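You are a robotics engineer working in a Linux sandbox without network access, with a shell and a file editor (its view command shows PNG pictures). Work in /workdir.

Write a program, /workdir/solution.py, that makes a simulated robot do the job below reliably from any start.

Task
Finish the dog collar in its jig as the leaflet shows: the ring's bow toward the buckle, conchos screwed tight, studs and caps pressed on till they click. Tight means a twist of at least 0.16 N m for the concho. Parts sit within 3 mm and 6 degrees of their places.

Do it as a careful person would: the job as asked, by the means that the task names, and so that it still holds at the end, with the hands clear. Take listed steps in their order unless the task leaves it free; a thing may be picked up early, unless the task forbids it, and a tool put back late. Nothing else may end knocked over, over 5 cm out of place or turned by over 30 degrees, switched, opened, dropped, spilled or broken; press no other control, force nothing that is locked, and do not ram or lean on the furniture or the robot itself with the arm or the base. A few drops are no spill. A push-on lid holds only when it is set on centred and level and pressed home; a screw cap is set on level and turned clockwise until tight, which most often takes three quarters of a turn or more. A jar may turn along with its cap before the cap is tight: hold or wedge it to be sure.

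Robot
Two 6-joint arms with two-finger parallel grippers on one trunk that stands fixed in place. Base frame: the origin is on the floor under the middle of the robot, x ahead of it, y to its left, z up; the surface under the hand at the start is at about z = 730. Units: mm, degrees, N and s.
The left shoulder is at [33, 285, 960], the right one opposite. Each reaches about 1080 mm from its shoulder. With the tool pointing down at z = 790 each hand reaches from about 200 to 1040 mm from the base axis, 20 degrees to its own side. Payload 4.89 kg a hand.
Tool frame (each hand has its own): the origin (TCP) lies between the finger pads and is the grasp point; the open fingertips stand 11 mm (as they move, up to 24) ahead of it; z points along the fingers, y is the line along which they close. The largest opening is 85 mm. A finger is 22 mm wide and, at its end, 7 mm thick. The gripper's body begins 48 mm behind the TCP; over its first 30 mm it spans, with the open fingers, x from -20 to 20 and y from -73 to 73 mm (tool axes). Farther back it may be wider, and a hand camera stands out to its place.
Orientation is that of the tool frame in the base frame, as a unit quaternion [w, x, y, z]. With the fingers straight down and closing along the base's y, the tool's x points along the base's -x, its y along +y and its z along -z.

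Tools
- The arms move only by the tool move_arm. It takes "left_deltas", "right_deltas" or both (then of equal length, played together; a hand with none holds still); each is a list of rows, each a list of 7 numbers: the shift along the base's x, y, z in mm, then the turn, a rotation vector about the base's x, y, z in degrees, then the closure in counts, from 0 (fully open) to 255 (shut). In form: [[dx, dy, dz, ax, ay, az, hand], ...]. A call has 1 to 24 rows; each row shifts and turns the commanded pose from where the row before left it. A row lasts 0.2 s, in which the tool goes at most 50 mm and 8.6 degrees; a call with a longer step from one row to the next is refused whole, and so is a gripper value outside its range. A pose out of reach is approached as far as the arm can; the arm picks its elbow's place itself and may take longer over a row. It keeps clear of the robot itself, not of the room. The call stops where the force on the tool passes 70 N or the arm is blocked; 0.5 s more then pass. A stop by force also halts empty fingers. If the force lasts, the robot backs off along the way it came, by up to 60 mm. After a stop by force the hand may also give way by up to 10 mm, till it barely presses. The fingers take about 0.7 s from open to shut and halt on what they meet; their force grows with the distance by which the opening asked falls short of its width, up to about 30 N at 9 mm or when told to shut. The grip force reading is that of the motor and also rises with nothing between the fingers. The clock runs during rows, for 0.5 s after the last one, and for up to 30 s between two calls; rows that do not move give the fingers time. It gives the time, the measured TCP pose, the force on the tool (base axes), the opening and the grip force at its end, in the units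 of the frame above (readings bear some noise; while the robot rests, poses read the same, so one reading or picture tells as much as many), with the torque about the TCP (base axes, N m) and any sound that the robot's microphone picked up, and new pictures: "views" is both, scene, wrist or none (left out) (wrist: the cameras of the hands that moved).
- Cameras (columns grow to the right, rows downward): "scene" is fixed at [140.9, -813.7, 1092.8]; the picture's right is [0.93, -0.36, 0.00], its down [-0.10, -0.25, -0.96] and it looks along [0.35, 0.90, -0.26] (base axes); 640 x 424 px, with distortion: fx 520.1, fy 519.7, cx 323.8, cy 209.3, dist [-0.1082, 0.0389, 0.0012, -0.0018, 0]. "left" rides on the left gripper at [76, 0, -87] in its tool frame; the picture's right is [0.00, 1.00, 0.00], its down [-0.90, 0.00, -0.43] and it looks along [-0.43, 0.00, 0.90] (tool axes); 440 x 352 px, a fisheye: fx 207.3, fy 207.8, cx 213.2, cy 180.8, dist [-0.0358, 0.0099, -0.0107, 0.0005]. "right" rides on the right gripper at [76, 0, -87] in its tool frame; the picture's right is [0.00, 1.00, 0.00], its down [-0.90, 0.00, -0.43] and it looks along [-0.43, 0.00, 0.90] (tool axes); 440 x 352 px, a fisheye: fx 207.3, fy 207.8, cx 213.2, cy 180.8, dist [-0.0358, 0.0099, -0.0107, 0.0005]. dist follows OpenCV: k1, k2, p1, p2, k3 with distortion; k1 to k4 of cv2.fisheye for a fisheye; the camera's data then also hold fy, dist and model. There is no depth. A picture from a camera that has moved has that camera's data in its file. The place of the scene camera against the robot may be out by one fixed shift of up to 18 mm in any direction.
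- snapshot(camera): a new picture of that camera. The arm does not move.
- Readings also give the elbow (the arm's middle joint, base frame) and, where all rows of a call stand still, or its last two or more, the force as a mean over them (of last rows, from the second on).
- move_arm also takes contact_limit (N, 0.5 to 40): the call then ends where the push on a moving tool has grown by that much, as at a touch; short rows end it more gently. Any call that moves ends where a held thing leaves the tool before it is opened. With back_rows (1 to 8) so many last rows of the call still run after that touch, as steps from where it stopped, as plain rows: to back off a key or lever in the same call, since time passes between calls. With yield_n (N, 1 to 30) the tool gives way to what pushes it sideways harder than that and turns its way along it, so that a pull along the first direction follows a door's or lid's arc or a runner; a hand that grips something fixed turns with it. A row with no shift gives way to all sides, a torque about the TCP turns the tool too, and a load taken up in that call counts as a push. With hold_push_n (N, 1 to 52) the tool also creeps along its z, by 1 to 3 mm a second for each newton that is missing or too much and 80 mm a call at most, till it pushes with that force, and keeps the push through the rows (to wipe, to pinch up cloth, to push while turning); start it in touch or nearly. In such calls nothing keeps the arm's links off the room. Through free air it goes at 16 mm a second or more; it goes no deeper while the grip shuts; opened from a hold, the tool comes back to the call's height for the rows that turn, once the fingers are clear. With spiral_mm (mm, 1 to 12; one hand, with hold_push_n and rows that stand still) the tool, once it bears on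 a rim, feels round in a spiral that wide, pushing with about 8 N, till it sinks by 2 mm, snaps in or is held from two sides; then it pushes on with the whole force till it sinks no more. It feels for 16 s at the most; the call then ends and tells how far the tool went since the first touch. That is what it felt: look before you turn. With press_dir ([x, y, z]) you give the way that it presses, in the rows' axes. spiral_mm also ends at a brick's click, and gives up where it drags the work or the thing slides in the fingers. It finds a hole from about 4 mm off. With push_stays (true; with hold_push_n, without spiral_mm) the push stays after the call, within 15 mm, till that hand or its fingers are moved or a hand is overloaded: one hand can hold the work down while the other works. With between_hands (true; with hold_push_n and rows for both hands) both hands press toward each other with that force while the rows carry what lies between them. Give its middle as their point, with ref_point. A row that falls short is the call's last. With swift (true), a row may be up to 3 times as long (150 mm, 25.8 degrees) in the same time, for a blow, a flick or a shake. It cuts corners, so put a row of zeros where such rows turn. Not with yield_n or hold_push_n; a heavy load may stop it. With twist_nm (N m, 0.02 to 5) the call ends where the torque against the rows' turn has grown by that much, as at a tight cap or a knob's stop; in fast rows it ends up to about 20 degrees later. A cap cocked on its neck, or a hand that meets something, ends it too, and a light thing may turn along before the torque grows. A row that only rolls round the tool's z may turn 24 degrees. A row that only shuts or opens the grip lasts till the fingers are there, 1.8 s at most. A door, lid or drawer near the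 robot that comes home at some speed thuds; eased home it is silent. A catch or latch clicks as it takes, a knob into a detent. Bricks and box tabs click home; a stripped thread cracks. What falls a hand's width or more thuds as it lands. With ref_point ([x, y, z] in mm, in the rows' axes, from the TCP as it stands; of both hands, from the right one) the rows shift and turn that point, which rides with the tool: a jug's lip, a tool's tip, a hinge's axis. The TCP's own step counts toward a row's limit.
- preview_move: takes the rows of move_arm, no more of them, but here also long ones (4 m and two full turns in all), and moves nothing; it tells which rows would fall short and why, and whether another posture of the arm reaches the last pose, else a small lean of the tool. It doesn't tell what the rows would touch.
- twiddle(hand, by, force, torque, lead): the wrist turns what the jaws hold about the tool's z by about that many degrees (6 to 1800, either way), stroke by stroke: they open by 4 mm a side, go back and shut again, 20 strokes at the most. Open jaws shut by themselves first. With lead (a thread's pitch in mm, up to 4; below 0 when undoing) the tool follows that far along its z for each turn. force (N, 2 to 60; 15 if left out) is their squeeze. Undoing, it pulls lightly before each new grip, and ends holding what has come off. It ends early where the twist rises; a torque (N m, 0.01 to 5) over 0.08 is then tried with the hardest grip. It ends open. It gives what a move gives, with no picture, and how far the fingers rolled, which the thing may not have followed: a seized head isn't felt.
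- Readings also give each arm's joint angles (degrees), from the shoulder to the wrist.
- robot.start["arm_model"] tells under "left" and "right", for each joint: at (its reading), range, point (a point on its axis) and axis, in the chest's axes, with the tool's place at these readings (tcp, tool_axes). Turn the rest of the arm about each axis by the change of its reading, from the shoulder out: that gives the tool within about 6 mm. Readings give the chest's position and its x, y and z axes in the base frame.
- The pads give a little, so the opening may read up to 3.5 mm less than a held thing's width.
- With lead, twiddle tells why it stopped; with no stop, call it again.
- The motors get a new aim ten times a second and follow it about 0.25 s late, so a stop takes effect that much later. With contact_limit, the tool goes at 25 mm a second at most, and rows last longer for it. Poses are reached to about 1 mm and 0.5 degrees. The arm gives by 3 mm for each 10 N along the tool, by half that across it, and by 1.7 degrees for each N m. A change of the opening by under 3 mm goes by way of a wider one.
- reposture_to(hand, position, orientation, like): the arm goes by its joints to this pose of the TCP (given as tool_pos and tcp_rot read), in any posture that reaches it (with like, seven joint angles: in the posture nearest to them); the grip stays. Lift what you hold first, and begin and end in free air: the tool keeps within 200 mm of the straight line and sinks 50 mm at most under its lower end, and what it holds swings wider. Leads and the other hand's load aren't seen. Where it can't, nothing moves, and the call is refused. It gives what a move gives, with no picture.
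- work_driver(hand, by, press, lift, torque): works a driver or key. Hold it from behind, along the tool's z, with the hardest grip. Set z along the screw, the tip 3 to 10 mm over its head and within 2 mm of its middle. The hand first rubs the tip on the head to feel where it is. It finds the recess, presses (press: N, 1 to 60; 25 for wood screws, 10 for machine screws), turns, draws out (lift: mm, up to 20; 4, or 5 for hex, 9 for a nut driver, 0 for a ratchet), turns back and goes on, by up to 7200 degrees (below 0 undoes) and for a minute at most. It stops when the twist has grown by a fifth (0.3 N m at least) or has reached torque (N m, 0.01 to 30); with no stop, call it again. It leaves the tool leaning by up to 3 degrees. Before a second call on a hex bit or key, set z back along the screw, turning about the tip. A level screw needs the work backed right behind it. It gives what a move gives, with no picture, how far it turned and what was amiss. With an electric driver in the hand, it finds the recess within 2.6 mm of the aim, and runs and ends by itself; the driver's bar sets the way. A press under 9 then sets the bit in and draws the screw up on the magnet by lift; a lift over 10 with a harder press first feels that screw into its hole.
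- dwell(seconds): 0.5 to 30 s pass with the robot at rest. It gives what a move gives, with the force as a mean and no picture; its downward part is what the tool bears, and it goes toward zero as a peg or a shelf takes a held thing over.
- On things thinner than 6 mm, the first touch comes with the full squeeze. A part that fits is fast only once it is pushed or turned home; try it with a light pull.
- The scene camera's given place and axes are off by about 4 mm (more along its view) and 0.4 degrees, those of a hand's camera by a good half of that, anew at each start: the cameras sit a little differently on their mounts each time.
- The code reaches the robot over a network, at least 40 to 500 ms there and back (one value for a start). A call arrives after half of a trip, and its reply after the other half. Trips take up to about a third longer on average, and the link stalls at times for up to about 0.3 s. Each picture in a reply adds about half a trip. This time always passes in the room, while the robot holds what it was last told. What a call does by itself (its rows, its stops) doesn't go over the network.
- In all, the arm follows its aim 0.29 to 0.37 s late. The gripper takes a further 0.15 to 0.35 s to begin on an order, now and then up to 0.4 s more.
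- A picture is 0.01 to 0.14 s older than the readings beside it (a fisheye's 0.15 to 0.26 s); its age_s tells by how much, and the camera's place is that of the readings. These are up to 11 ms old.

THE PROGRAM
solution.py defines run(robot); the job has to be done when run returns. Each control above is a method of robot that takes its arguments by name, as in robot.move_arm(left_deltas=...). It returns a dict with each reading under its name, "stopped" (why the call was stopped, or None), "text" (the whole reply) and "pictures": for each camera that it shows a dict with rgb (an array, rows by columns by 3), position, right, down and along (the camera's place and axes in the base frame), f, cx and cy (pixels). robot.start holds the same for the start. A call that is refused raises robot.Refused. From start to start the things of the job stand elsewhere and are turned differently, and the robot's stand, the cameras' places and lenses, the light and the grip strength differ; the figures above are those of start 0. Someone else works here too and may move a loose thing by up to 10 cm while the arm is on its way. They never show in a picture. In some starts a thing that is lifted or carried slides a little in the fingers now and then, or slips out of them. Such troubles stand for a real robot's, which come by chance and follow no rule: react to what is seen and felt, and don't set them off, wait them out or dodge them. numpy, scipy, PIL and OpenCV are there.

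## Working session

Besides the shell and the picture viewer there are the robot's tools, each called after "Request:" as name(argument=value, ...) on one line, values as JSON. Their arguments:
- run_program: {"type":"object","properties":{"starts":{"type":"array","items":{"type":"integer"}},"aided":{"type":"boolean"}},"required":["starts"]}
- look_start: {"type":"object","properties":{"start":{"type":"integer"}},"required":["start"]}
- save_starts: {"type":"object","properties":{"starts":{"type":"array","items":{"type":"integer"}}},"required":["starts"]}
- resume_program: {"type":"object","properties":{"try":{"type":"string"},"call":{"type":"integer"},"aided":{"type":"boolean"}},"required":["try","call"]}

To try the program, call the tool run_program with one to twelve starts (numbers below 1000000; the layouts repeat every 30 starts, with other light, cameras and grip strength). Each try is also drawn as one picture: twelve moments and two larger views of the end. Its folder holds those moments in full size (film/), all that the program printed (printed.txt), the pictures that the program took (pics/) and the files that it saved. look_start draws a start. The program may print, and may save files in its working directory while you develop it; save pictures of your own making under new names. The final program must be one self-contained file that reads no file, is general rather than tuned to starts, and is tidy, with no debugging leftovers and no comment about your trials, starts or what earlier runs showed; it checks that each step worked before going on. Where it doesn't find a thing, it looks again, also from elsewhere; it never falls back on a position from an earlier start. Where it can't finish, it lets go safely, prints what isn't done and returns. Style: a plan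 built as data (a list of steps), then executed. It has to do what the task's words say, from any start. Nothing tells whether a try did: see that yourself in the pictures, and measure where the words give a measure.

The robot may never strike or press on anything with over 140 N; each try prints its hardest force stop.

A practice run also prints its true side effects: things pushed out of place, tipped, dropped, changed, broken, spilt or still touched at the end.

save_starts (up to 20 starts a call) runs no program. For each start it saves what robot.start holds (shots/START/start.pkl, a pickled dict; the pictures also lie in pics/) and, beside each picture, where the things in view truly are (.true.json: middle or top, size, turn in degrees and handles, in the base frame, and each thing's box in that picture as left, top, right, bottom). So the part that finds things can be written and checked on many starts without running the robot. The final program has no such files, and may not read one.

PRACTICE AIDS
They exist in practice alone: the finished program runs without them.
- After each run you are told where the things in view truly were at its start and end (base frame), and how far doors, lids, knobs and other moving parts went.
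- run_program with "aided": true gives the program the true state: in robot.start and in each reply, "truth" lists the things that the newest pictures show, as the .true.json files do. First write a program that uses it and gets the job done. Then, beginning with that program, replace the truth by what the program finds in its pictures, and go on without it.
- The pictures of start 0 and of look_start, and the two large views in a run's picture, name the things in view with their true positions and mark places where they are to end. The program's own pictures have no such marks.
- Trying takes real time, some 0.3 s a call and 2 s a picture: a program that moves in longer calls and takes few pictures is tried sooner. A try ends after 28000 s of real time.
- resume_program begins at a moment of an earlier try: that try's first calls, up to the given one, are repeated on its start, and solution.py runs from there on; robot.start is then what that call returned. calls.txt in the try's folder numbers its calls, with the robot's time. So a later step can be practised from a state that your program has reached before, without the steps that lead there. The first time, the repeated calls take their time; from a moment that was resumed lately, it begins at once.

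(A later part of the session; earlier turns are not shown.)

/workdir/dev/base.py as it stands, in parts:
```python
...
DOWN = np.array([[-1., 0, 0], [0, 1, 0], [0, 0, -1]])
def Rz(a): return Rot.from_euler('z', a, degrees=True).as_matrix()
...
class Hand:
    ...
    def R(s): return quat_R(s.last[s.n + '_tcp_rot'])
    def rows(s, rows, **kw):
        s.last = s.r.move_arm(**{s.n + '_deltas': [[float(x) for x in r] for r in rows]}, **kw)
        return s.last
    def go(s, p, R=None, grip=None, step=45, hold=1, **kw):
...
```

View /workdir/pics/a.png

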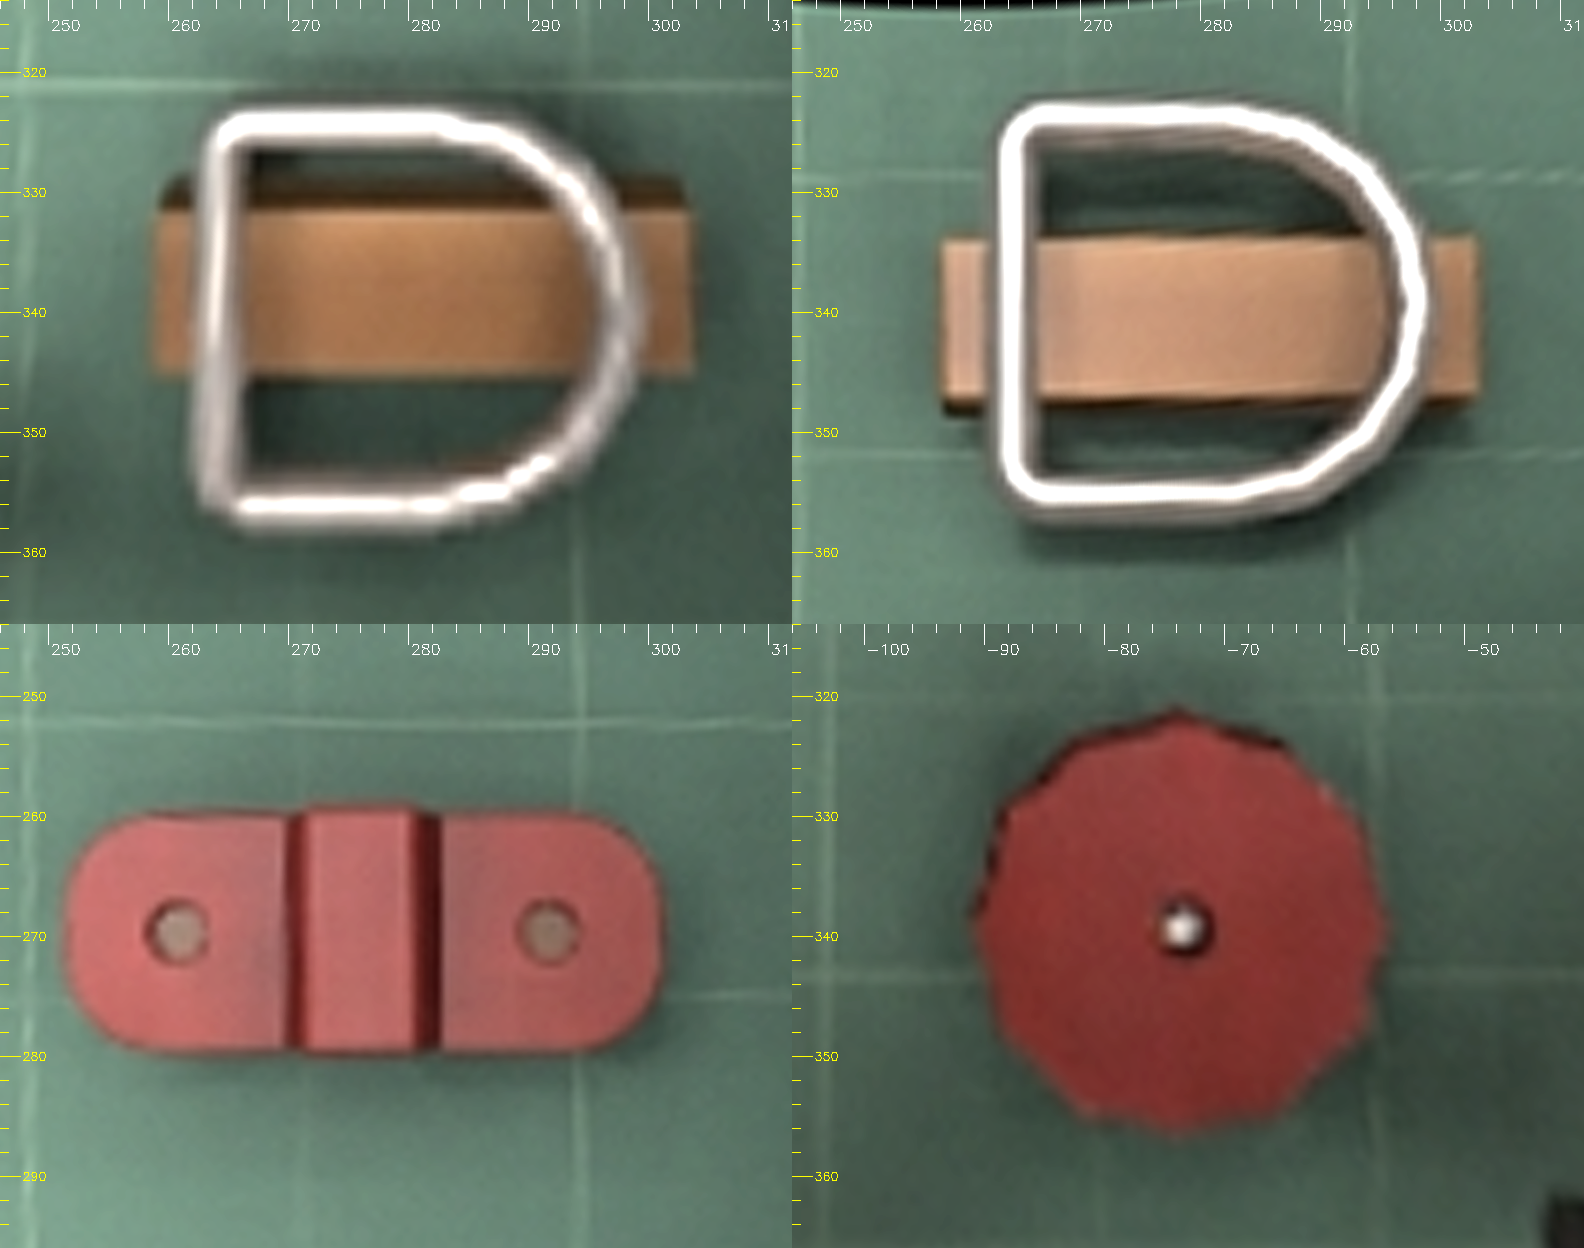

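```bash
cd /workdir; cat > dev/exp.py <<'EOF'

def counts(w):
    return float(np.interp(w, [0, 8.1, 18, 28, 38.6, 48.8, 58.7, 72, 85], [255, 230, 200, 170, 140, 110, 80, 40, 0]))
def tip(w):
    return 24.05 + np.sqrt(57.5 ** 2 - (w / 2 - 5.7) ** 2) - np.sqrt(57.5 ** 2 - 5.7 ** 2)
KNOWN = ('time_s', 'text', 'stopped', 'pictures', 'truth', 'chest position', 'chest axes')
def extra(L):
    return {k: v for k, v in L.items() if k not in KNOWN and not k.startswith(('left_', 'right_')) and 'joints allow' not in k}
class X(Hand):
    shots = []
    def fine(s, p, R, tol=0.3, n=6):
        s.go(p, R)
        for i in range(n):
            d = np.array(p) - s.pos
            rv = Rot.from_matrix(R @ s.R.T).as_rotvec(degrees=True)
            if np.hypot(*d[:2]) < tol and abs(d[2]) < 0.5: break
            s.rows([[*d, *(rv if np.linalg.norm(rv) > .4 else rv * 0), s.grip]])
        return i
    def log(s, tag):
        L = s.last; n = s.n
        print(tag, 't', L['time_s'], 'pos', L[n + '_tool_pos'], 'F', L.get(n + '_mean force', L[n + '_ft_force']), 'T', L[n + '_torque'], 'w', L[n + '_gripper_width'], 'g', L[n + '_grasp_force'], (L['stopped'] or '')[:90], extra(L))
    def snap(s, tag):
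        s.rows([[0] * 6 + [s.grip]], views='wrist'); s.shots.append((tag, s.last))
    def setgrip(s, g, n=2):
        s.grip = g; s.rows([[0] * 6 + [g]] * n)
    def dz(s, d, n=1, still=3, **kw):
        s.rows([[0, 0, d / n, 0, 0, 0, s.grip]] * n + [[0] * 6 + [s.grip]] * still, **kw)
    def pick(s, xy, zb, w, R, tag, gap=0.8, grip=255):
        s.go([*xy, 815], R, grip=counts(w + 10))
        i = s.fine([*xy, zb + gap + tip(w)], R); s.log(tag + ' at %d' % i); s.snap(tag + '_pre')
        s.setgrip(grip); s.log(tag + ' shut')
        s.dz(25, 3); s.log(tag + ' up'); s.snap(tag + '_held')
    def leave(s, w, tag):
        s.setgrip(counts(w + 8)); s.log(tag + ' open'); s.dz(30, 2); s.snap(tag + '_done')
XS, Y0, ZS, ZB = 434.3, -3.6, 761.5, 752.7
EOF
cat dev/base.py dev/exp.py > solution.py; cat >> solution.py <<'EOF'

def run(robot):
    L = X(robot, 'left'); R = X(robot, 'right')
    try:
        R.go([450, -450, 1015])
        T = Rz(-90) @ DOWN
        L.go([400, 200, 900], T)
        # ring
        L.pick([339.7, 264.3 + 10], ZB, 36, T, 'ring')
        L.go([XS, Y0 + 210 + 10, 805], T); L.fine([XS, Y0 + 220, ZS + 4 + tip(36)], T); L.snap('ring_over')
        L.dz(-6, 12, 0, contact_limit=2); L.log('ring touch'); L.leave(36, 'ring')
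        L.pick([269.7, 276.4], ZB, 20, T, 'keeper')
        L.go([XS, Y0 + 210, 805], T); L.fine([XS, Y0 + 210, ZS + 10.5 + tip(20)], T); L.snap('keeper_over')
        L.dz(-12, 16, 0, contact_limit=3); L.log('keeper touch'); L.dz(-1); L.log('keeper'); L.leave(20, 'keeper')
        L.pick([339.7, 206.4], ZB, 12, T, 'cap')
        L.go([XS, Y0 + 225.5, 805], T); L.fine([XS, Y0 + 225.5, ZS + 10.5 + tip(12)], T); L.snap('cap_over'); L.log('over')
        for i in range(20):
            L.dz(-1); L.log('cap press')
        L.dz(12); L.log('back'); L.leave(12, 'cap')
        L.pick([339.7, Y0], ZB, 34, T, 'ros', gap=0.5)
        L.go([XS, Y0 + 100, 805], T); L.fine([XS, Y0 + 100, ZS + 11.5 + tip(34)], T); L.snap('ros_over')
        L.dz(-13, 16, 0, contact_limit=3); L.log('ros touch'); L.dz(-1); L.log('ros'); L.leave(34, 'ros')
        L.pick([269.7, Y0], ZB, 26, T, 'concho', gap=1.5)
        L.go([XS, Y0 + 100, 805], T); L.fine([XS, Y0 + 100, ZS + 12.5 + tip(26)], T); L.snap('concho_over'); L.log('over')
        L.dz(-10, 16, 0, contact_limit=3); L.log('concho touch'); L.dz(-1); L.log('concho')
        L.last = robot.twiddle(hand='left', by=720, lead=0.7, torque=0.2); L.log('twiddle'); print(L.last['text'])
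        L.grip = counts(36); L.snap('concho_tw')
        L.dz(30, 2); L.snap('concho_done')
    finally:
        pickle.dump(X.shots, open('shots.pkl', 'wb'))
EOF
```

```text
(no output)
```

Request:
run_program(starts=[0], aided=true)

```text
start 0: the program ran to its end; ended at 227 s after 143 calls; force stops 0; side effects: none; picture: runs/007_start0/film.png
truly, at the start (base frame, mm): dee ring middle [340.0, 281.0, 755.0], turned -90.0 degrees; ring keeper middle [270.0, 276.0, 757.0], turned -90.0 degrees; leather rosette middle [340.0, -4.0, 754.0], turned -90.0 degrees; leather rosette middle [340.0, -74.0, 754.0], turned -90.0 degrees; leather rosette middle [340.0, -144.0, 754.0], turned -90.0 degrees; rivet cap middle [340.0, 206.0, 757.0], turned -90.0 degrees; rivet cap middle [270.0, 206.0, 757.0], turned -90.0 degrees; cone stud middle [340.0, 136.0, 759.0], turned -90.0 degrees; cone stud middle [270.0, 136.0, 759.0], turned -90.0 degrees; cone stud middle [340.0, 66.0, 759.0], turned -90.0 degrees; cone stud middle [270.0, 66.0, 759.0], turned -90.0 degrees; concho middle [270.0, -4.0, 758.0], turned -90.0 degrees; concho middle [270.0, -74.0, 758.0], turned -90.0 degrees; concho middle [270.0, -144.0, 758.0], turned -90.0 degrees; turquoise stud middle [340.0, -214.0, 758.0], turned -90.0 degrees; turquoise stud middle [270.0, -214.0, 758.0], turned -90.0 degrees
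truly, at the end (base frame, mm): dee ring middle [429.0, 224.0, 764.0], turned -93.0 degrees; ring keeper middle [270.0, 276.0, 757.0], turned -90.0 degrees; leather rosette middle [434.0, 96.0, 763.0], turned -90.0 degrees; leather rosette middle [340.0, -74.0, 754.0], turned -90.0 degrees; leather rosette middle [340.0, -144.0, 754.0], turned -90.0 degrees; rivet cap middle [435.0, 221.0, 767.0], turned -90.0 degrees; rivet cap middle [270.0, 206.0, 757.0], turned -90.0 degrees; cone stud middle [340.0, 136.0, 759.0], turned -90.0 degrees; cone stud middle [270.0, 136.0, 759.0], turned -90.0 degrees; cone stud middle [340.0, 66.0, 759.0], turned -90.0 degrees; cone stud middle [270.0, 66.0, 759.0], turned -90.0 degrees; concho middle [435.0, 96.0, 771.0], turned -90.0 degrees; concho middle [270.0, -74.0, 758.0], turned -90.0 degrees; concho middle [270.0, -144.0, 758.0], turned -90.0 degrees; turquoise stud middle [340.0, -214.0, 758.0], turned -90.0 degrees; turquoise stud middle [270.0, -214.0, 758.0], turned -90.0 degrees
 g 29.5  {}
ros up t 133.6 pos [340.3, -2.8, 801.0] F [0.05, 0.03, -0.05] T [0.05, 0.0, -0.02] w 33.1 g 30.1  {}
ros touch t 145.8 pos [434.7, 96.0, 791.6] F [0.1, 0.7, -0.2] T [0.01, 0.0, 0.02] w 33.1 g 29.9 stopped in row 9 (left hand): the force on the tool changed by as much as was asked; the c {'stopped in row 9 (left hand)': "the force on the tool changed by as much as was asked; the commanded pose now lies on the row's line, as far along as the tool got"}
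ros t 147.2 pos [434.9, 96.2, 790.5] F [-0.13, 0.12, -0.49] T [0.02, -0.03, -0.02] w 33.1 g 29.5  {}
ros open t 148.7 pos [434.9, 96.2, 790.5] F [-0.06, -0.15, -0.09] T [-0.01, 0.01, 0.02] w 41.4 g 0.0  {}
concho at 4 t 157.6 pos [269.7, -3.8, 778.4] F [0.5, 0.3, -0.1] T [-0.02, 0.02, -0.01] w 35.3 g 0.1  {}
concho shut t 160.2 pos [269.7, -3.8, 778.3] F [-0.22, -0.09, -0.05] T [0.0, -0.03, -0.04] w 24.9 g 30.1  {}
concho up t 162.1 pos [269.3, -5.4, 801.9] F [-0.02, 0.21, -0.07] T [0.02, -0.02, -0.03] w 24.9 g 29.5  {}
over t 167.6 pos [434.1, 96.5, 797.7] F [-0.17, 0.0, -0.24] T [0.0, -0.01, 0.03] w 24.9 g 29.6  {}
concho touch t 170.5 pos [434.5, 96.3, 793.8] F [0.3, -0.5, -0.6] T [0.02, 0.03, -0.05] w 24.9 g 29.7 stopped in row 11 (left hand): the force on the tool changed by as much as was asked; the  {'stopped in row 11 (left hand)': "the force on the tool changed by as much as was asked; the commanded pose now lies on the row's line, as far along as the tool got"}
concho t 171.9 pos [434.7, 96.2, 792.8] F [-0.1, -0.17, -0.06] T [0.01, 0.0, 0.0] w 24.9 g 30.0  {}
twiddle t 223.1 pos [434.4, 95.6, 791.8] F [-0.16, 0.14, 0.16] T [-0.03, 0.01, -0.02] w 37.8 g 0.1  {'fingers rolled': 720.0, 'strokes': 6}
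time_s: 223.1
left_tool_pos: [434.4, 95.6, 791.8]
left_tcp_rot: [0.004, 0.708, 0.706, 0.007]
left_ft_force: [0.3, -0.9, -0.6]
left_mean force: [-0.16, 0.14, 0.16]
left_torque: [-0.03, 0.01, -0.02]
left_gripper_width: 37.8
left_grasp_force: 0.1
left_joint angles: [25.5, 21.2, 0.0, 124.5, 146.3, 90.7, -64.7]
left_elbow: [197.1, 347.5, 1356.8]
right_tool_pos: [449.3, -448.0, 1015.0]
right_tcp_rot: [0.0, 0.0, 1.0, 0.0]
right_ft_force: [0.2, 0.1, 0.7]
right_mean force: [-0.18, 0.11, 0.11]
right_torque: [-0.03, 0.0, 0.0]
right_gripper_width: 85.2
right_grasp_force: 0.2
right_joint angles: [-24.2, -14.8, 0.0, 121.7, 106.9, 90.0, -24.2]
right_elbow: [-38.1, -369.0, 1369.7]
chest position: [-0.1, -0.2, 959.9]
chest axes: [[1.0, 0.0, 0.0], [0.0, 1.0, 0.0], [0.0, 0.0, 1.0]]
fingers rolled: 720.0
strokes: 6
```

```bash
cd /workdir; cut -c1-210 runs/007_start0/printed.txt | head -60; cat > dev/sheet.py <<'EOF'
import sys,pickle,cv2,numpy as np
def sheet(ims,tags,cols,out):
    ims=[i.copy() for i in ims]
    for i,t in zip(ims,tags): cv2.putText(i,t,(4,16),0,.55,(0,255,255),1,cv2.LINE_AA)
    while len(ims)%cols: ims.append(ims[0]*0)
    cv2.imwrite(out,np.vstack([np.hstack(ims[i:i+cols]) for i in range(0,len(ims),cols)]))
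if __name__=='__main__':
    S=pickle.load(open(sys.argv[1]+'/shots.pkl','rb'))
    if len(sys.argv)>2: S=[s for s in S if any(a in s[0] for a in sys.argv[2:])]
    ims=[]
    for t,r in S:
        p=list(r['pictures'].values())[0]['rgb'][130:260,145:285,::-1]
        ims.append(np.clip(cv2.resize(p,None,fx=2.4,fy=2.4,interpolation=cv2.INTER_CUBIC)*1.3,0,255).astype(np.uint8))
    sheet(ims,[t for t,r in S],4,'/workdir/pics/a.png')
EOF
python3 dev/sheet.py runs/007_start0
```

```text
ring at 5 t 12.5 pos [339.0, 274.3, 776.4] F [-0.4, 0.6, -0.6] T [0.0, -0.04, 0.0] w 44.9 g 0.0  {}
ring shut t 15.4 pos [339.0, 274.3, 776.5] F [0.09, -0.12, 0.15] T [0.02, 0.02, -0.01] w 34.0 g 29.9  {}
ring up t 17.3 pos [338.7, 272.9, 800.0] F [-0.36, -0.35, -0.01] T [-0.01, 0.0, 0.01] w 34.0 g 29.9  {}
ring touch t 29.2 pos [435.0, 217.2, 784.9] F [-0.1, 0.8, 0.3] T [-0.01, -0.01, -0.03] w 34.0 g 29.4 stopped in row 9 (left hand): the force on the tool changed by as much as was asked; the c {'stopped in row 9
ring open t 30.7 pos [435.0, 217.0, 784.9] F [0.05, -0.08, -0.14] T [0.05, 0.01, -0.02] w 43.4 g 0.2  {}
keeper at 5 t 41.1 pos [273.2, 275.3, 811.6] F [-0.9, 0.7, -1.0] T [-0.03, -0.01, 0.0] w 30.7 g 0.0  {'left hand out of reach, approached as far as the arm can': "row 1 (row 1: the arm would meet the robot's bo
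keeper shut t 43.7 pos [273.2, 275.3, 811.6] F [0.1, 0.14, 0.06] T [0.03, -0.01, -0.01] w 0.0 g 24.0  {}
keeper up t 45.5 pos [272.8, 275.4, 836.0] F [-0.22, 0.03, 0.03] T [0.01, 0.02, -0.03] w 0.0 g 24.0  {}
keeper touch t 57.4 pos [435.1, 205.8, 789.7] F [0.4, 0.0, 0.4] T [-0.01, 0.01, 0.03] w 0.0 g 24.0 stopped in row 12 (left hand): the force on the tool changed by as much as was asked; the  {'stopped in row 12 
keeper t 58.9 pos [435.1, 205.8, 789.6] F [-0.55, 0.17, 2.59] T [-0.01, 0.01, 0.0] w 0.0 g 19.5  {}
keeper open t 60.4 pos [435.4, 205.3, 789.3] F [0.47, 0.37, 3.93] T [-0.01, 0.09, 0.02] w 28.2 g 0.1  {}
cap at 5 t 71.3 pos [339.5, 207.3, 778.4] F [-1.0, 0.6, -0.3] T [-0.03, 0.0, 0.02] w 22.6 g 0.0  {}
cap shut t 73.9 pos [339.5, 207.3, 778.3] F [-0.07, -0.01, 0.1] T [0.01, -0.03, 0.01] w 11.4 g 29.9  {}
cap up t 75.8 pos [339.8, 208.2, 803.8] F [0.19, 0.04, -0.16] T [-0.02, 0.0, -0.05] w 11.4 g 29.9  {}
over t 85.3 pos [434.5, 222.1, 796.2] F [0.34, 0.09, 0.15] T [0.01, 0.02, 0.0] w 11.4 g 30.5  {}
cap press t 86.8 pos [434.7, 222.0, 795.1] F [0.11, -0.22, -0.05] T [0.0, 0.02, -0.02] w 11.4 g 29.5  {}
cap press t 88.2 pos [434.6, 222.1, 793.8] F [0.05, 0.3, -0.24] T [0.0, 0.01, -0.02] w 11.4 g 30.3  {}
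cap press t 89.7 pos [434.7, 222.2, 793.1] F [0.13, -0.24, -0.01] T [0.02, -0.02, 0.01] w 11.4 g 29.2  {}
cap press t 91.2 pos [434.4, 222.3, 792.0] F [-0.1, 0.43, 0.32] T [0.04, 0.01, -0.01] w 11.4 g 29.5  {}
cap press t 92.6 pos [434.6, 222.2, 791.2] F [-0.12, 0.47, 0.0] T [-0.02, -0.02, 0.01] w 11.4 g 29.8  {}
cap press t 94.1 pos [434.7, 222.2, 791.1] F [0.23, 0.25, 2.59] T [-0.03, -0.04, 0.0] w 11.4 g 30.0  {}
cap press t 95.5 pos [434.6, 221.8, 790.9] F [0.03, 2.28, 5.52] T [0.04, 0.01, -0.01] w 11.4 g 29.5  {}
cap press t 97.0 pos [434.9, 221.9, 790.8] F [-1.16, 0.88, 8.56] T [0.03, 0.02, 0.01] w 11.4 g 29.8  {}
cap press t 98.5 pos [434.7, 222.0, 790.0] F [-0.54, -0.1, 8.76] T [0.1, -0.11, -0.04] w 11.4 g 30.0  {'heard': 'snap'}
cap press t 99.9 pos [434.8, 221.8, 789.9] F [-1.7, 3.59, 11.6] T [0.13, -0.02, -0.03] w 11.4 g 29.9  {}
cap press t 101.6 pos [435.0, 221.7, 789.9] F [-3.31, 0.87, 14.5] T [0.12, -0.05, -0.05] w 11.4 g 30.1  {}
cap press t 103.1 pos [435.2, 221.7, 789.9] F [-4.01, 1.06, 16.96] T [0.12, -0.04, -0.05] w 11.4 g 29.7  {}
cap press t 104.5 pos [435.4, 221.9, 789.7] F [-4.42, 1.53, 19.85] T [0.15, -0.02, -0.01] w 11.4 g 29.6  {}
cap press t 106.2 pos [435.4, 221.9, 789.7] F [-3.06, 0.6, 22.2] T [0.09, -0.05, -0.02] w 11.4 g 29.7  {}
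cap press t 107.6 pos [435.4, 222.0, 789.7] F [-4.65, -2.2, 24.99] T [0.07, 0.0, -0.05] w 11.4 g 29.5  {}
cap press t 109.1 pos [435.4, 222.0, 789.6] F [-4.24, 0.78, 27.48] T [0.14, -0.01, 0.04] w 11.4 g 29.7  {}
cap press t 110.5 pos [435.4, 221.9, 789.6] F [-4.74, 0.9, 30.43] T [0.14, -0.03, -0.02] w 11.4 g 29.5  {}
cap press t 112.0 pos [435.4, 221.9, 789.6] F [-5.48, 0.92, 33.43] T [0.15, -0.03, -0.06] w 11.4 g 30.0  {}
cap press t 113.5 pos [435.4, 221.9, 789.5] F [-6.03, 1.26, 36.33] T [0.19, -0.03, 0.04] w 11.4 g 29.8  {}
cap press t 114.9 pos [435.4, 221.8, 789.5] F [-5.58, 4.37, 38.96] T [0.24, -0.11, -0.04] w 11.4 g 29.7  {}
back t 116.4 pos [435.4, 221.9, 789.9] F [0.47, -0.24, 6.43] T [0.04, -0.05, -0.01] w 11.4 g 30.1  {'heard': 'pop'}
cap open t 118.3 pos [435.4, 221.8, 789.9] F [-0.19, 0.16, 0.37] T [-0.01, 0.03, -0.01] w 20.7 g 0.0  {'heard': 'snap'}
ros at 5 t 129.2 pos [340.3, -2.9, 776.8] F [0.8, 0.4, 0.4] T [0.02, 0.02, -0.01] w 43.5 g 0.2  {}
ros shut t 131.7 pos [340.3, -3.0, 776.7] F [-0.09, -0.09, 0.16] T [0.0, 0.02, 0.0] w 33.1 g 29.5  {}
ros up t 133.6 pos [340.3, -2.8, 801.0] F [0.05, 0.03, -0.05] T [0.05, 0.0, -0.02] w 33.1 g 30.1  {}
ros touch t 145.8 pos [434.7, 96.0, 791.6] F [0.1, 0.7, -0.2] T [0.01, 0.0, 0.02] w 33.1 g 29.9 stopped in row 9 (left hand): the force on the tool changed by as much as was asked; the c {'stopped in row 9 (lef
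ros t 147.2 pos [434.9, 96.2, 790.5] F [-0.13, 0.12, -0.49] T [0.02, -0.03, -0.02] w 33.1 g 29.5  {}
ros open t 148.7 pos [434.9, 96.2, 790.5] F [-0.06, -0.15, -0.09] T [-0.01, 0.01, 0.02] w 41.4 g 0.0  {}
concho at 4 t 157.6 pos [269.7, -3.8, 778.4] F [0.5, 0.3, -0.1] T [-0.02, 0.02, -0.01] w 35.3 g 0.1  {}
concho shut t 160.2 pos [269.7, -3.8, 778.3] F [-0.22, -0.09, -0.05] T [0.0, -0.03, -0.04] w 24.9 g 30.1  {}
concho up t 162.1 pos [269.3, -5.4, 801.9] F [-0.02, 0.21, -0.07] T [0.02, -0.02, -0.03] w 24.9 g 29.5  {}
over t 167.6 pos [434.1, 96.5, 797.7] F [-0.17, 0.0, -0.24] T [0.0, -0.01, 0.03] w 24.9 g 29.6  {}
concho touch t 170.5 pos [434.5, 96.3, 793.8] F [0.3, -0.5, -0.6] T [0.02, 0.03, -0.05] w 24.9 g 29.7 stopped in row 11 (left hand): the force on the tool changed by as much as was asked; the  {'stopped in row 
concho t 171.9 pos [434.7, 96.2, 792.8] F [-0.1, -0.17, -0.06] T [0.01, 0.0, 0.0] w 24.9 g 30.0  {}
twiddle t 223.1 pos [434.4, 95.6, 791.8] F [-0.16, 0.14, 0.16] T [-0.03, 0.01, -0.02] w 37.8 g 0.1  {'fingers rolled': 720.0, 'strokes': 6}
time_s: 223.1
left_tool_pos: [434.4, 95.6, 791.8]
left_tcp_rot: [0.004, 0.708, 0.706, 0.007]
left_ft_force: [0.3, -0.9, -0.6]
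left_mean force: [-0.16, 0.14, 0.16]
left_torque: [-0.03, 0.01, -0.02]
left_gripper_width: 37.8
left_grasp_force: 0.1
left_joint angles: [25.5, 21.2, 0.0, 124.5, 146.3, 90.7, -64.7]
left_elbow: [197.1, 347.5, 1356.8]
```

View /workdir/pics/a.png

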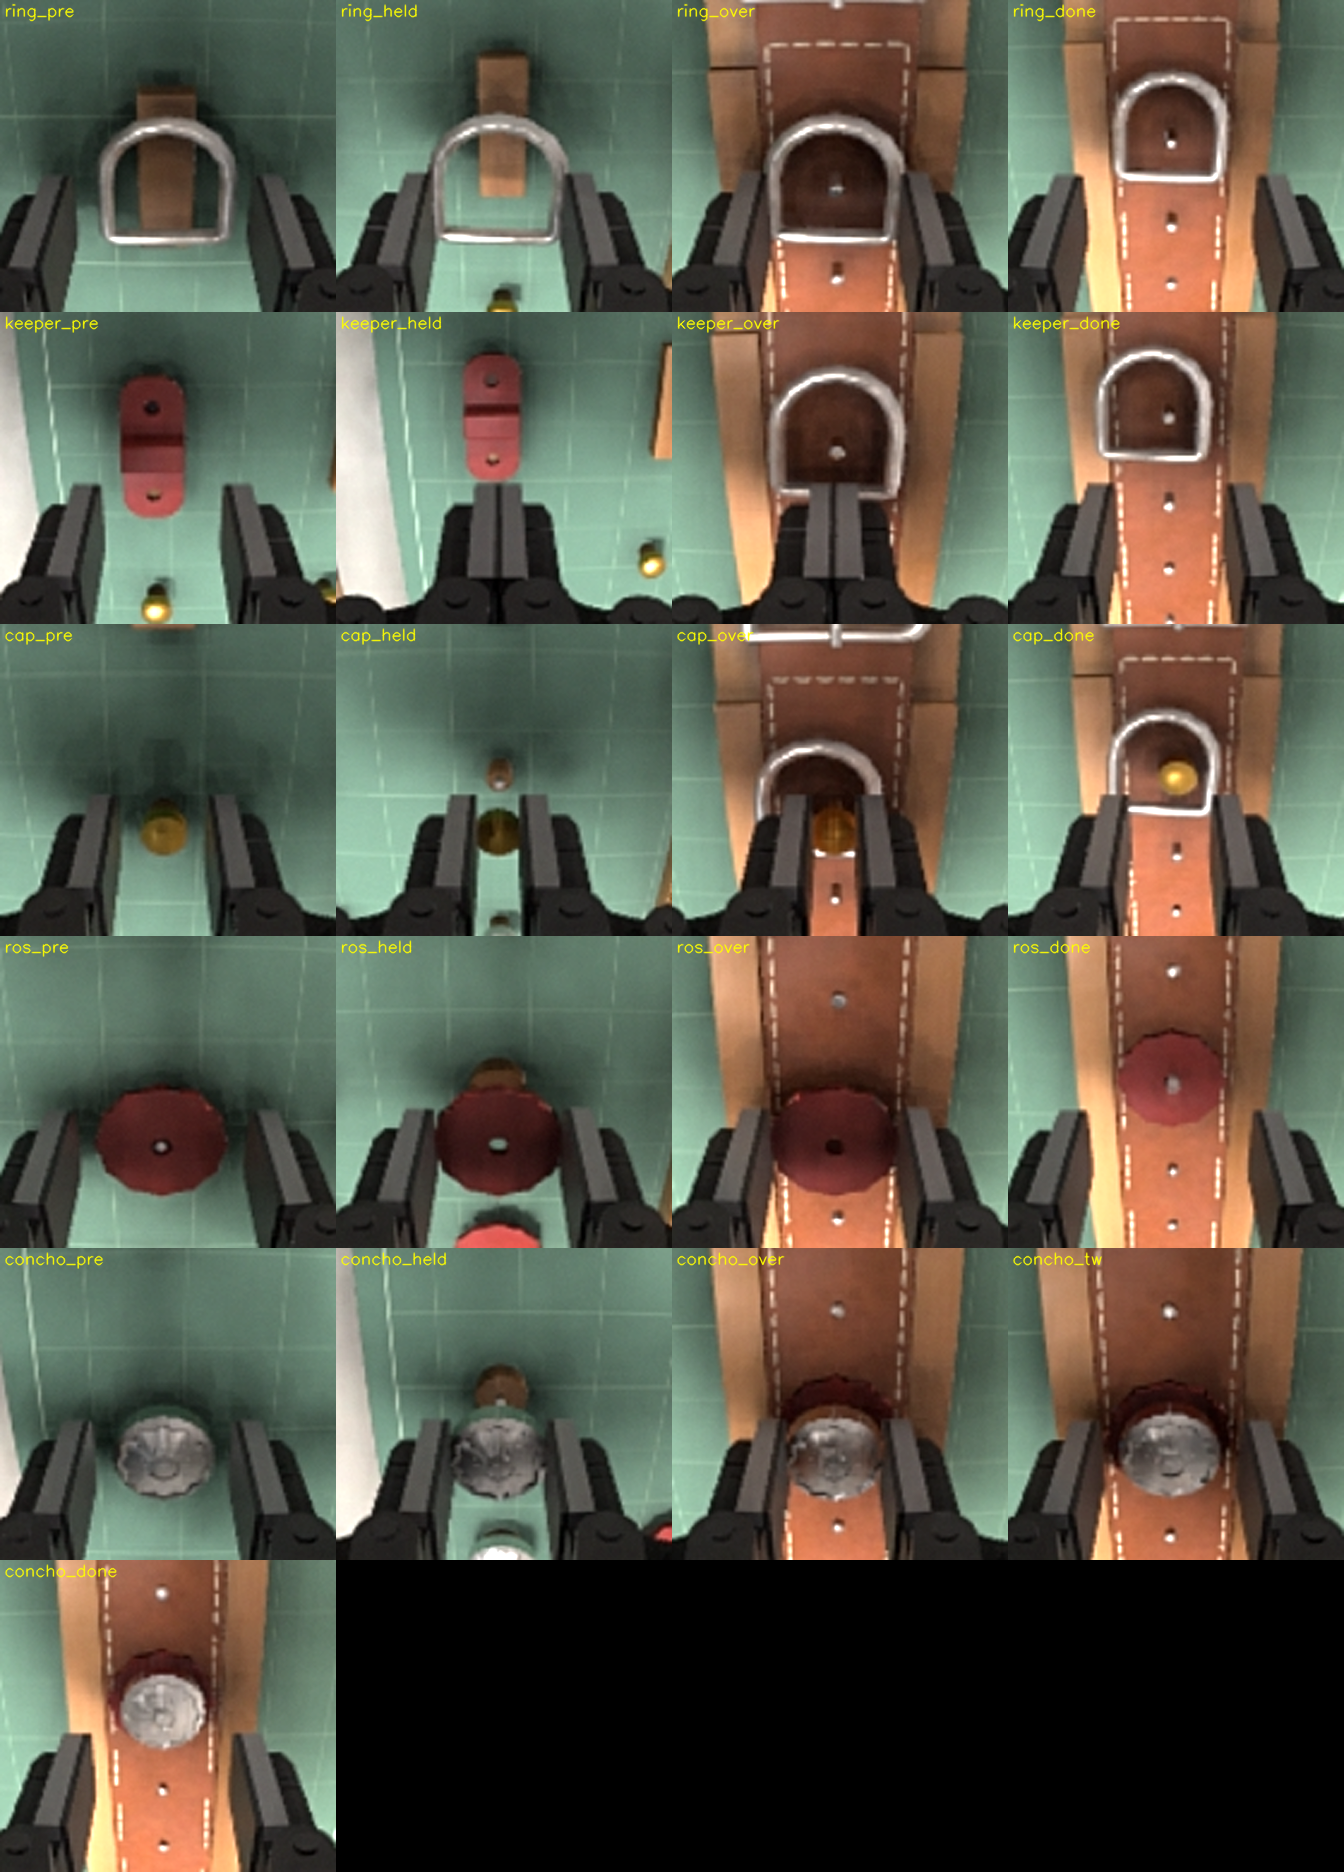

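```bash
cd /workdir; cat dev/base.py dev/exp.py > solution.py; cat >> solution.py <<'EOF'

def run(robot):
    L = X(robot, 'left'); R = X(robot, 'right')
    rng = np.random.default_rng(0)
    R.go([450, -450, 1015])
    T = Rz(-90) @ DOWN
    L.go([400, 200, 850], T)
    log = []
    def do(tag, rows, **kw):
        p0, R0 = L.pos, L.R
        L.rows(rows, **kw)
        d = np.sum(rows, 0)
        log.append((tag, d[:6], L.pos - p0, Rot.from_matrix(L.R @ R0.T).as_rotvec(degrees=True), L.last['left_joint angles']))
    for size in (0.05, 0.15, 0.4, 1, 3):
        for i in range(14):
            a = rng.uniform(0, 6.3)
            do('xy%g' % size, [[size * np.cos(a), size * np.sin(a), 0, 0, 0, 0, 0]])
    for i in range(14):
        do('z1', [[0, 0, (-1) ** (i // 4), 0, 0, 0, 0]])
    for i in range(14):
        do('z10', [[0, 0, (-1) ** i, 0, 0, 0, 0]] * 10)
    for i in range(14):
        do('z10c', [[0, 0, (-1) ** i, 0, 0, 0, 0]] * 10, contact_limit=5)
    for i in range(10):
        do('z10one', [[0, 0, 10 * (-1) ** i, 0, 0, 0, 0]])
    for i in range(10):
        do('rot', [[0, 0, 0, 0.4 * (-1) ** i, 0, 0, 0]])
    for i in range(6):
        do('grip', [[0, 0, 0, 0, 0, 0, 100 * (i % 2)]])
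    pickle.dump(log, open('log.pkl', 'wb'))
    r = robot.preview_move(left_deltas=[[-130, 76, -70, 0, 0, 0, 0]]); print(r)
    r = robot.preview_move(left_deltas=[[-100, 0, -70, 0, 0, 0, 0]]); print(r)
    r = robot.preview_move(left_deltas=[[0, 0, 0, 0, 0, 90, 0], [0, 0, 0, 0, 0, 90, 0], [-130, 76, -70, 0, 0, 0, 0]]); print(r)
    r = robot.preview_move(right_deltas=[[-130, 0, -100, 0, 0, 90, 0], [0, 726, 0, 0, 0, 0, 0]]); print(r)
EOF
```

```text
(no output)
```

Request:
run_program(starts=[0], aided=true)

```text
start 0: the program ran to its end; ended at 178 s after 144 calls; force stops 0; side effects: none; picture: runs/008_start0/film.png
truly, at the start (base frame, mm): dee ring middle [340.0, 281.0, 755.0], turned -90.0 degrees; ring keeper middle [270.0, 276.0, 757.0], turned -90.0 degrees; leather rosette middle [340.0, -4.0, 754.0], turned -90.0 degrees; leather rosette middle [340.0, -74.0, 754.0], turned -90.0 degrees; leather rosette middle [340.0, -144.0, 754.0], turned -90.0 degrees; rivet cap middle [340.0, 206.0, 757.0], turned -90.0 degrees; rivet cap middle [270.0, 206.0, 757.0], turned -90.0 degrees; cone stud middle [340.0, 136.0, 759.0], turned -90.0 degrees; cone stud middle [270.0, 136.0, 759.0], turned -90.0 degrees; cone stud middle [340.0, 66.0, 759.0], turned -90.0 degrees; cone stud middle [270.0, 66.0, 759.0], turned -90.0 degrees; concho middle [270.0, -4.0, 758.0], turned -90.0 degrees; concho middle [270.0, -74.0, 758.0], turned -90.0 degrees; concho middle [270.0, -144.0, 758.0], turned -90.0 degrees; turquoise stud middle [340.0, -214.0, 758.0], turned -90.0 degrees; turquoise stud middle [270.0, -214.0, 758.0], turned -90.0 degrees
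truly, at the end (base frame, mm): dee ring middle [340.0, 281.0, 755.0], turned -90.0 degrees; ring keeper middle [270.0, 276.0, 757.0], turned -90.0 degrees; leather rosette middle [340.0, -4.0, 754.0], turned -90.0 degrees; leather rosette middle [340.0, -74.0, 754.0], turned -90.0 degrees; leather rosette middle [340.0, -144.0, 754.0], turned -90.0 degrees; rivet cap middle [340.0, 206.0, 757.0], turned -90.0 degrees; rivet cap middle [270.0, 206.0, 757.0], turned -90.0 degrees; cone stud middle [340.0, 136.0, 759.0], turned -90.0 degrees; cone stud middle [270.0, 136.0, 759.0], turned -90.0 degrees; cone stud middle [340.0, 66.0, 759.0], turned -90.0 degrees; cone stud middle [270.0, 66.0, 759.0], turned -90.0 degrees; concho middle [270.0, -4.0, 758.0], turned -90.0 degrees; concho middle [270.0, -74.0, 758.0], turned -90.0 degrees; concho middle [270.0, -144.0, 758.0], turned -90.0 degrees; turquoise stud middle [340.0, -214.0, 758.0], turned -90.0 degrees; turquoise stud middle [270.0, -214.0, 758.0], turned -90.0 degrees
and 0.0 degrees; no clear posture reaches the last pose from here)', 'right hand would fall short': 'row 2 (row 2: the arm would meet the other arm; short by 130.0 mm and 0.0 degrees; no clear posture reaches the last pose from here)', 'truth': [{'name': 'dee ring', 'centre': [340.0, 281.0, 755.0], 'size': [39.0, 37.0, 6.0], 'yaw': -90.0, 'tilt': 0, 'foot_top_z': [752.0, 758.0]}, {'name': 'ring keeper', 'centre': [270.0, 276.0, 757.0], 'size': [50.0, 20.0, 8.0], 'yaw': -90.0, 'tilt': 0, 'foot_top_z': [753.0, 761.0]}, {'name': 'leather rosette', 'centre': [340.0, -4.0, 754.0], 'size': [35.0, 33.0, 3.0], 'yaw': -90.0, 'tilt': 0, 'foot_top_z': [753.0, 756.0]}, {'name': 'leather rosette', 'centre': [340.0, -74.0, 754.0], 'size': [35.0, 33.0, 3.0],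 'yaw': -90.0, 'tilt': 0, 'foot_top_z': [753.0, 756.0]}, {'name': 'leather rosette', 'centre': [340.0, -144.0, 754.0], 'size': [35.0, 33.0, 3.0], 'yaw': -90.0, 'tilt': 0, 'foot_top_z': [753.0, 756.0]}, {'name': 'rivet cap', 'centre': [340.0, 206.0, 757.0], 'size': [12.0, 11.0, 8.0], 'yaw': -90.0, 'tilt': 0, 'foot_top_z': [753.0, 761.0]}, {'name': 'rivet cap', 'centre': [270.0, 206.0, 757.0], 'size': [12.0, 11.0, 8.0], 'yaw': -90.0, 'tilt': 0, 'foot_top_z': [753.0, 761.0]}, {'name': 'cone stud', 'centre': [340.0, 136.0, 759.0], 'size': [13.0, 12.0, 13.0], 'yaw': -90.0, 'tilt': 0, 'foot_top_z': [753.0, 766.0]}, {'name': 'cone stud', 'centre': [270.0, 136.0, 759.0], 'size': [13.0, 12.0, 13.0], 'yaw': -90.0, 'tilt': 0, 'foot_top_z': [753.0, 766.0]}, {'name': 'cone stud', 'centre': [340.0, 66.0, 759.0], 'size': [13.0, 12.0, 13.0], 'yaw': -90.0, 'tilt': 0, 'foot_top_z': [753.0, 766.0]}, {'name': 'cone stud', 'centre': [270.0, 66.0, 759.0], 'size': [13.0, 12.0, 13.0], 'yaw': -90.0, 'tilt': 0, 'foot_top_z': [753.0, 766.0]}, {'name': 'concho', 'centre': [270.0, -4.0, 758.0], 'size': [26.0, 25.0, 11.0], 'yaw': -90.0, 'tilt': 0, 'foot_top_z': [753.0, 764.0]}, {'name': 'concho', 'centre': [270.0, -74.0, 758.0], 'size': [26.0, 25.0, 11.0], 'yaw': -90.0, 'tilt': 0, 'foot_top_z': [753.0, 764.0]}, {'name': 'concho', 'centre': [270.0, -144.0, 758.0], 'size': [26.0, 25.0, 11.0], 'yaw': -90.0, 'tilt': 0, 'foot_top_z': [753.0, 764.0]}, {'name': 'turquoise stud', 'centre': [340.0, -214.0, 758.0], 'size': [14.0, 13.0, 11.0], 'yaw': -90.0, 'tilt': 0, 'foot_top_z': [753.0, 764.0]}, {'name': 'turquoise stud', 'centre': [270.0, -214.0, 758.0], 'size': [14.0, 13.0, 11.0], 'yaw': -90.0, 'tilt': 0, 'foot_top_z': [753.0, 764.0]}], 'pictures': {}}
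```

```bash
cd /workdir; python3 -c "
import pickle,numpy as np,glob
np.set_printoptions(suppress=True,precision=2,linewidth=200)
L=pickle.load(open(sorted(glob.glob('runs/*/log.pkl'))[-1],'rb'))
tags=list(dict.fromkeys(l[0] for l in L))
for t in tags:
    E=np.array([np.r_[l[2]-l[1][:3],l[3]-l[1][3:]] for l in L if l[0]==t])
    print(t,'rms',np.sqrt((E**2).mean(0)),'max',abs(E).max(0))
for l in L[:72]: print(l[0],l[1][:3],l[2],l[2]-l[1][:3])
"
```

```text
xy0.05 rms [0.04 0.03 0.04 0.02 0.02 0.  ] max [0.05 0.05 0.1  0.08 0.08 0.  ]
xy0.15 rms [0.4  0.4  0.72 0.03 0.03 0.  ] max [0.95 0.86 1.4  0.08 0.08 0.  ]
xy0.4 rms [0.34 0.68 0.07 0.03 0.03 0.  ] max [1.01 1.45 0.2  0.08 0.08 0.  ]
xy1 rms [0.56 0.69 0.42 0.   0.   0.  ] max [0.92 1.11 1.2  0.   0.   0.  ]
xy3 rms [0.65 0.58 0.39 0.07 0.06 0.  ] max [1.23 1.06 1.1  0.08 0.08 0.  ]
z1 rms [0.61 0.28 0.42 0.02 0.02 0.  ] max [1.6  0.7  0.9  0.08 0.08 0.  ]
z10 rms [0.37 0.2  0.72 0.   0.   0.  ] max [1.  0.3 1.7 0.  0.  0. ]
z10c rms [0.3  0.61 0.42 0.   0.   0.  ] max [0.8 1.1 0.7 0.  0.  0. ]
z10one rms [0.5  0.48 0.62 0.08 0.08 0.  ] max [1.1  1.   1.2  0.08 0.08 0.  ]
rot rms [0.33 0.38 0.4  0.38 0.05 0.  ] max [0.9  1.1  0.9  0.4  0.16 0.  ]
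grip rms [0.06 0.   0.   0.17 0.1  0.  ] max [0.1  0.   0.   0.41 0.24 0.  ]
xy0.05 [-0.03 -0.04  0.  ] [0.  0.  0.1] [0.03 0.04 0.1 ]
xy0.05 [-0.01  0.05  0.  ] [ 0.   0.  -0.1] [ 0.01 -0.05 -0.1 ]
xy0.05 [0.05 0.01 0.  ] [0. 0. 0.] [-0.05 -0.01  0.  ]
xy0.05 [0.05 0.01 0.  ] [0. 0. 0.] [-0.05 -0.01  0.  ]
xy0.05 [ 0.02 -0.05  0.  ] [0. 0. 0.] [-0.02  0.05  0.  ]
xy0.05 [ 0.04 -0.03  0.  ] [0. 0. 0.] [-0.04  0.03  0.  ]
xy0.05 [-0.04 -0.03  0.  ] [0. 0. 0.] [0.04 0.03 0.  ]
xy0.05 [-0.01 -0.05  0.  ] [0. 0. 0.] [0.01 0.05 0.  ]
xy0.05 [-0.05 -0.01  0.  ] [0. 0. 0.] [0.05 0.01 0.  ]
xy0.05 [ 0.05 -0.02  0.  ] [0. 0. 0.] [-0.05  0.02  0.  ]
xy0.05 [ 0.02 -0.05  0.  ] [0. 0. 0.] [-0.02  0.05  0.  ]
xy0.05 [0.05 0.   0.  ] [0. 0. 0.] [-0.05 -0.    0.  ]
xy0.05 [ 0.03 -0.04  0.  ] [0. 0. 0.] [-0.03  0.04  0.  ]
xy0.05 [0.05 0.01 0.  ] [0. 0. 0.] [-0.05 -0.01  0.  ]
xy0.15 [-0.02 -0.15  0.  ] [0. 0. 0.] [0.02 0.15 0.  ]
xy0.15 [0.07 0.13 0.  ] [ 0.8 -0.5 -1. ] [ 0.73 -0.63 -1.  ]
xy0.15 [ 0.1  -0.11  0.  ] [0.1 0.  0.1] [0.   0.11 0.1 ]
xy0.15 [-0.14 -0.04  0.  ] [-0.1 -0.9  1.3] [ 0.04 -0.86  1.3 ]
xy0.15 [-0.05  0.14  0.  ] [-1.   0.5 -1.4] [-0.95  0.36 -1.4 ]
xy0.15 [-0.13  0.07  0.  ] [0. 0. 0.] [ 0.13 -0.07  0.  ]
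xy0.15 [0.15 0.03 0.  ] [ 0.9 -0.3  0. ] [ 0.75 -0.33  0.  ]
xy0.15 [0.11 0.11 0.  ] [0.  0.  0.1] [-0.11 -0.11  0.1 ]
xy0.15 [-0.07 -0.13  0.  ] [0.3 0.7 1.2] [0.37 0.83 1.2 ]
xy0.15 [-0.09 -0.12  0.  ] [0. 0. 0.] [0.09 0.12 0.  ]
xy0.15 [-0.11 -0.1   0.  ] [-0.1  0.2 -1.1] [ 0.01  0.3  -1.1 ]
xy0.15 [-0.11  0.1   0.  ] [0. 0. 0.] [ 0.11 -0.1   0.  ]
xy0.15 [ 0.15 -0.    0.  ] [0. 0. 0.] [-0.15  0.    0.  ]
xy0.15 [ 0.15 -0.02  0.  ] [0. 0. 0.] [-0.15  0.02  0.  ]
xy0.4 [-0.15 -0.37  0.  ] [-0.2 -0.8  0. ] [-0.05 -0.43  0.  ]
xy0.4 [-0.23 -0.33  0.  ] [0. 0. 0.] [0.23 0.33 0.  ]
xy0.4 [-0.15 -0.37  0.  ] [-0.4 -1.  -0.1] [-0.25 -0.63 -0.1 ]
xy0.4 [-0.31  0.26  0.  ] [0. 0. 0.] [ 0.31 -0.26  0.  ]
xy0.4 [0.26 0.3  0.  ] [0.4 0.8 0. ] [0.14 0.5  0.  ]
xy0.4 [-0.07 -0.39  0.  ] [0. 0. 0.] [0.07 0.39 0.  ]
xy0.4 [-0.39 -0.07  0.  ] [-1.4 -0.4  0.2] [-1.01 -0.33  0.2 ]
xy0.4 [-0.15  0.37  0.  ] [0. 0. 0.] [ 0.15 -0.37  0.  ]
xy0.4 [-0.4   0.03  0.  ] [-0.2  1.2  0. ] [0.2  1.17 0.  ]
xy0.4 [ 0.31 -0.25  0.  ] [ 0.2 -1.7 -0.1] [-0.11 -1.45 -0.1 ]
xy0.4 [ 0.37 -0.16  0.  ] [0. 0. 0.] [-0.37  0.16  0.  ]
xy0.4 [-0.25  0.31  0.  ] [-0.2  1.5  0. ] [0.05 1.19 0.  ]
xy0.4 [-0.36 -0.18  0.  ] [0.  0.1 0.1] [0.36 0.28 0.1 ]
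xy0.4 [-0.18  0.36  0.  ] [0. 0. 0.] [ 0.18 -0.36  0.  ]
xy1 [-0.82 -0.57  0.  ] [-1.7 -0.8 -0.2] [-0.88 -0.23 -0.2 ]
xy1 [-0.53  0.85  0.  ] [-0.3  1.5  0. ] [0.23 0.65 0.  ]
xy1 [-0.78  0.62  0.  ] [0.1 0.  0.1] [ 0.88 -0.62  0.1 ]
xy1 [ 0.78 -0.62  0.  ] [ 0.5 -1.2  0.2] [-0.28 -0.58  0.2 ]
xy1 [0.14 0.99 0.  ] [0.4 0.7 0.2] [ 0.26 -0.29  0.2 ]
xy1 [-0.71 -0.71  0.  ] [-1.3  0.4 -1.2] [-0.59  1.11 -1.2 ]
xy1 [0.86 0.5  0.  ] [ 1.3 -0.3  0.9] [ 0.44 -0.8   0.9 ]
xy1 [ 0.51 -0.86  0.  ] [ 0.5 -1.4  0. ] [-0.01 -0.54  0.  ]
xy1 [ 0.24 -0.97  0.  ] [-0.1  0.   0. ] [-0.34  0.97  0.  ]
xy1 [0.06 1.   0.  ] [0. 0. 0.] [-0.06 -1.    0.  ]
xy1 [ 0.72 -0.69  0.  ] [0. 0. 0.] [-0.72  0.69  0.  ]
xy1 [0.93 0.36 0.  ] [1.4 0.7 0.2] [0.47 0.34 0.2 ]
xy1 [-0.52  0.85  0.  ] [0.4 0.7 0. ] [ 0.92 -0.15  0.  ]
xy1 [0.58 0.81 0.  ] [0. 0. 0.] [-0.58 -0.81  0.  ]
xy3 [-2.86  0.9   0.  ] [-2.1  1.2 -0.2] [ 0.76  0.3  -0.2 ]
xy3 [ 0.9  -2.86  0.  ] [ 1.  -2.2  0.2] [0.1  0.66 0.2 ]
xy3 [0.35 2.98 0.  ] [-0.6  2.4  0.1] [-0.95 -0.58  0.1 ]
xy3 [2.84 0.97 0.  ] [3.2 1.4 0.2] [0.36 0.43 0.2 ]
xy3 [-2.49  1.68  0.  ] [-1.8  1.6 -0.2] [ 0.69 -0.08 -0.2 ]
xy3 [0.94 2.85 0.  ] [0.9 2.4 0. ] [-0.04 -0.45  0.  ]
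xy3 [2.52 1.62 0.  ] [2.  2.5 0.1] [-0.52  0.88  0.1 ]
xy3 [-2.61 -1.48  0.  ] [-2.7 -1.5  0. ] [-0.09 -0.02  0.  ]
xy3 [-0.92  2.86  0.  ] [-1.6  1.8 -0.2] [-0.68 -1.06 -0.2 ]
xy3 [-1.38 -2.66  0.  ] [-0.6 -1.9  0.2] [0.78 0.76 0.2 ]
xy3 [0.93 2.85 0.  ] [-0.3  2.4  0.1] [-1.23 -0.45  0.1 ]
xy3 [ 2.82 -1.02  0.  ] [ 3.  -1.2 -1.1] [ 0.18 -0.18 -1.1 ]
xy3 [-2.    2.24  0.  ] [-1.2  2.5  0.8] [0.8  0.26 0.8 ]
xy3 [2.36 1.85 0.  ] [1.9 2.7 0.2] [-0.46  0.85  0.2 ]
z1 [0 0 1] [ 0.2 -0.4  0.3] [ 0.2 -0.4 -0.7]
z1 [0 0 1] [ 0.1 -0.2  1. ] [ 0.1 -0.2  0. ]
```

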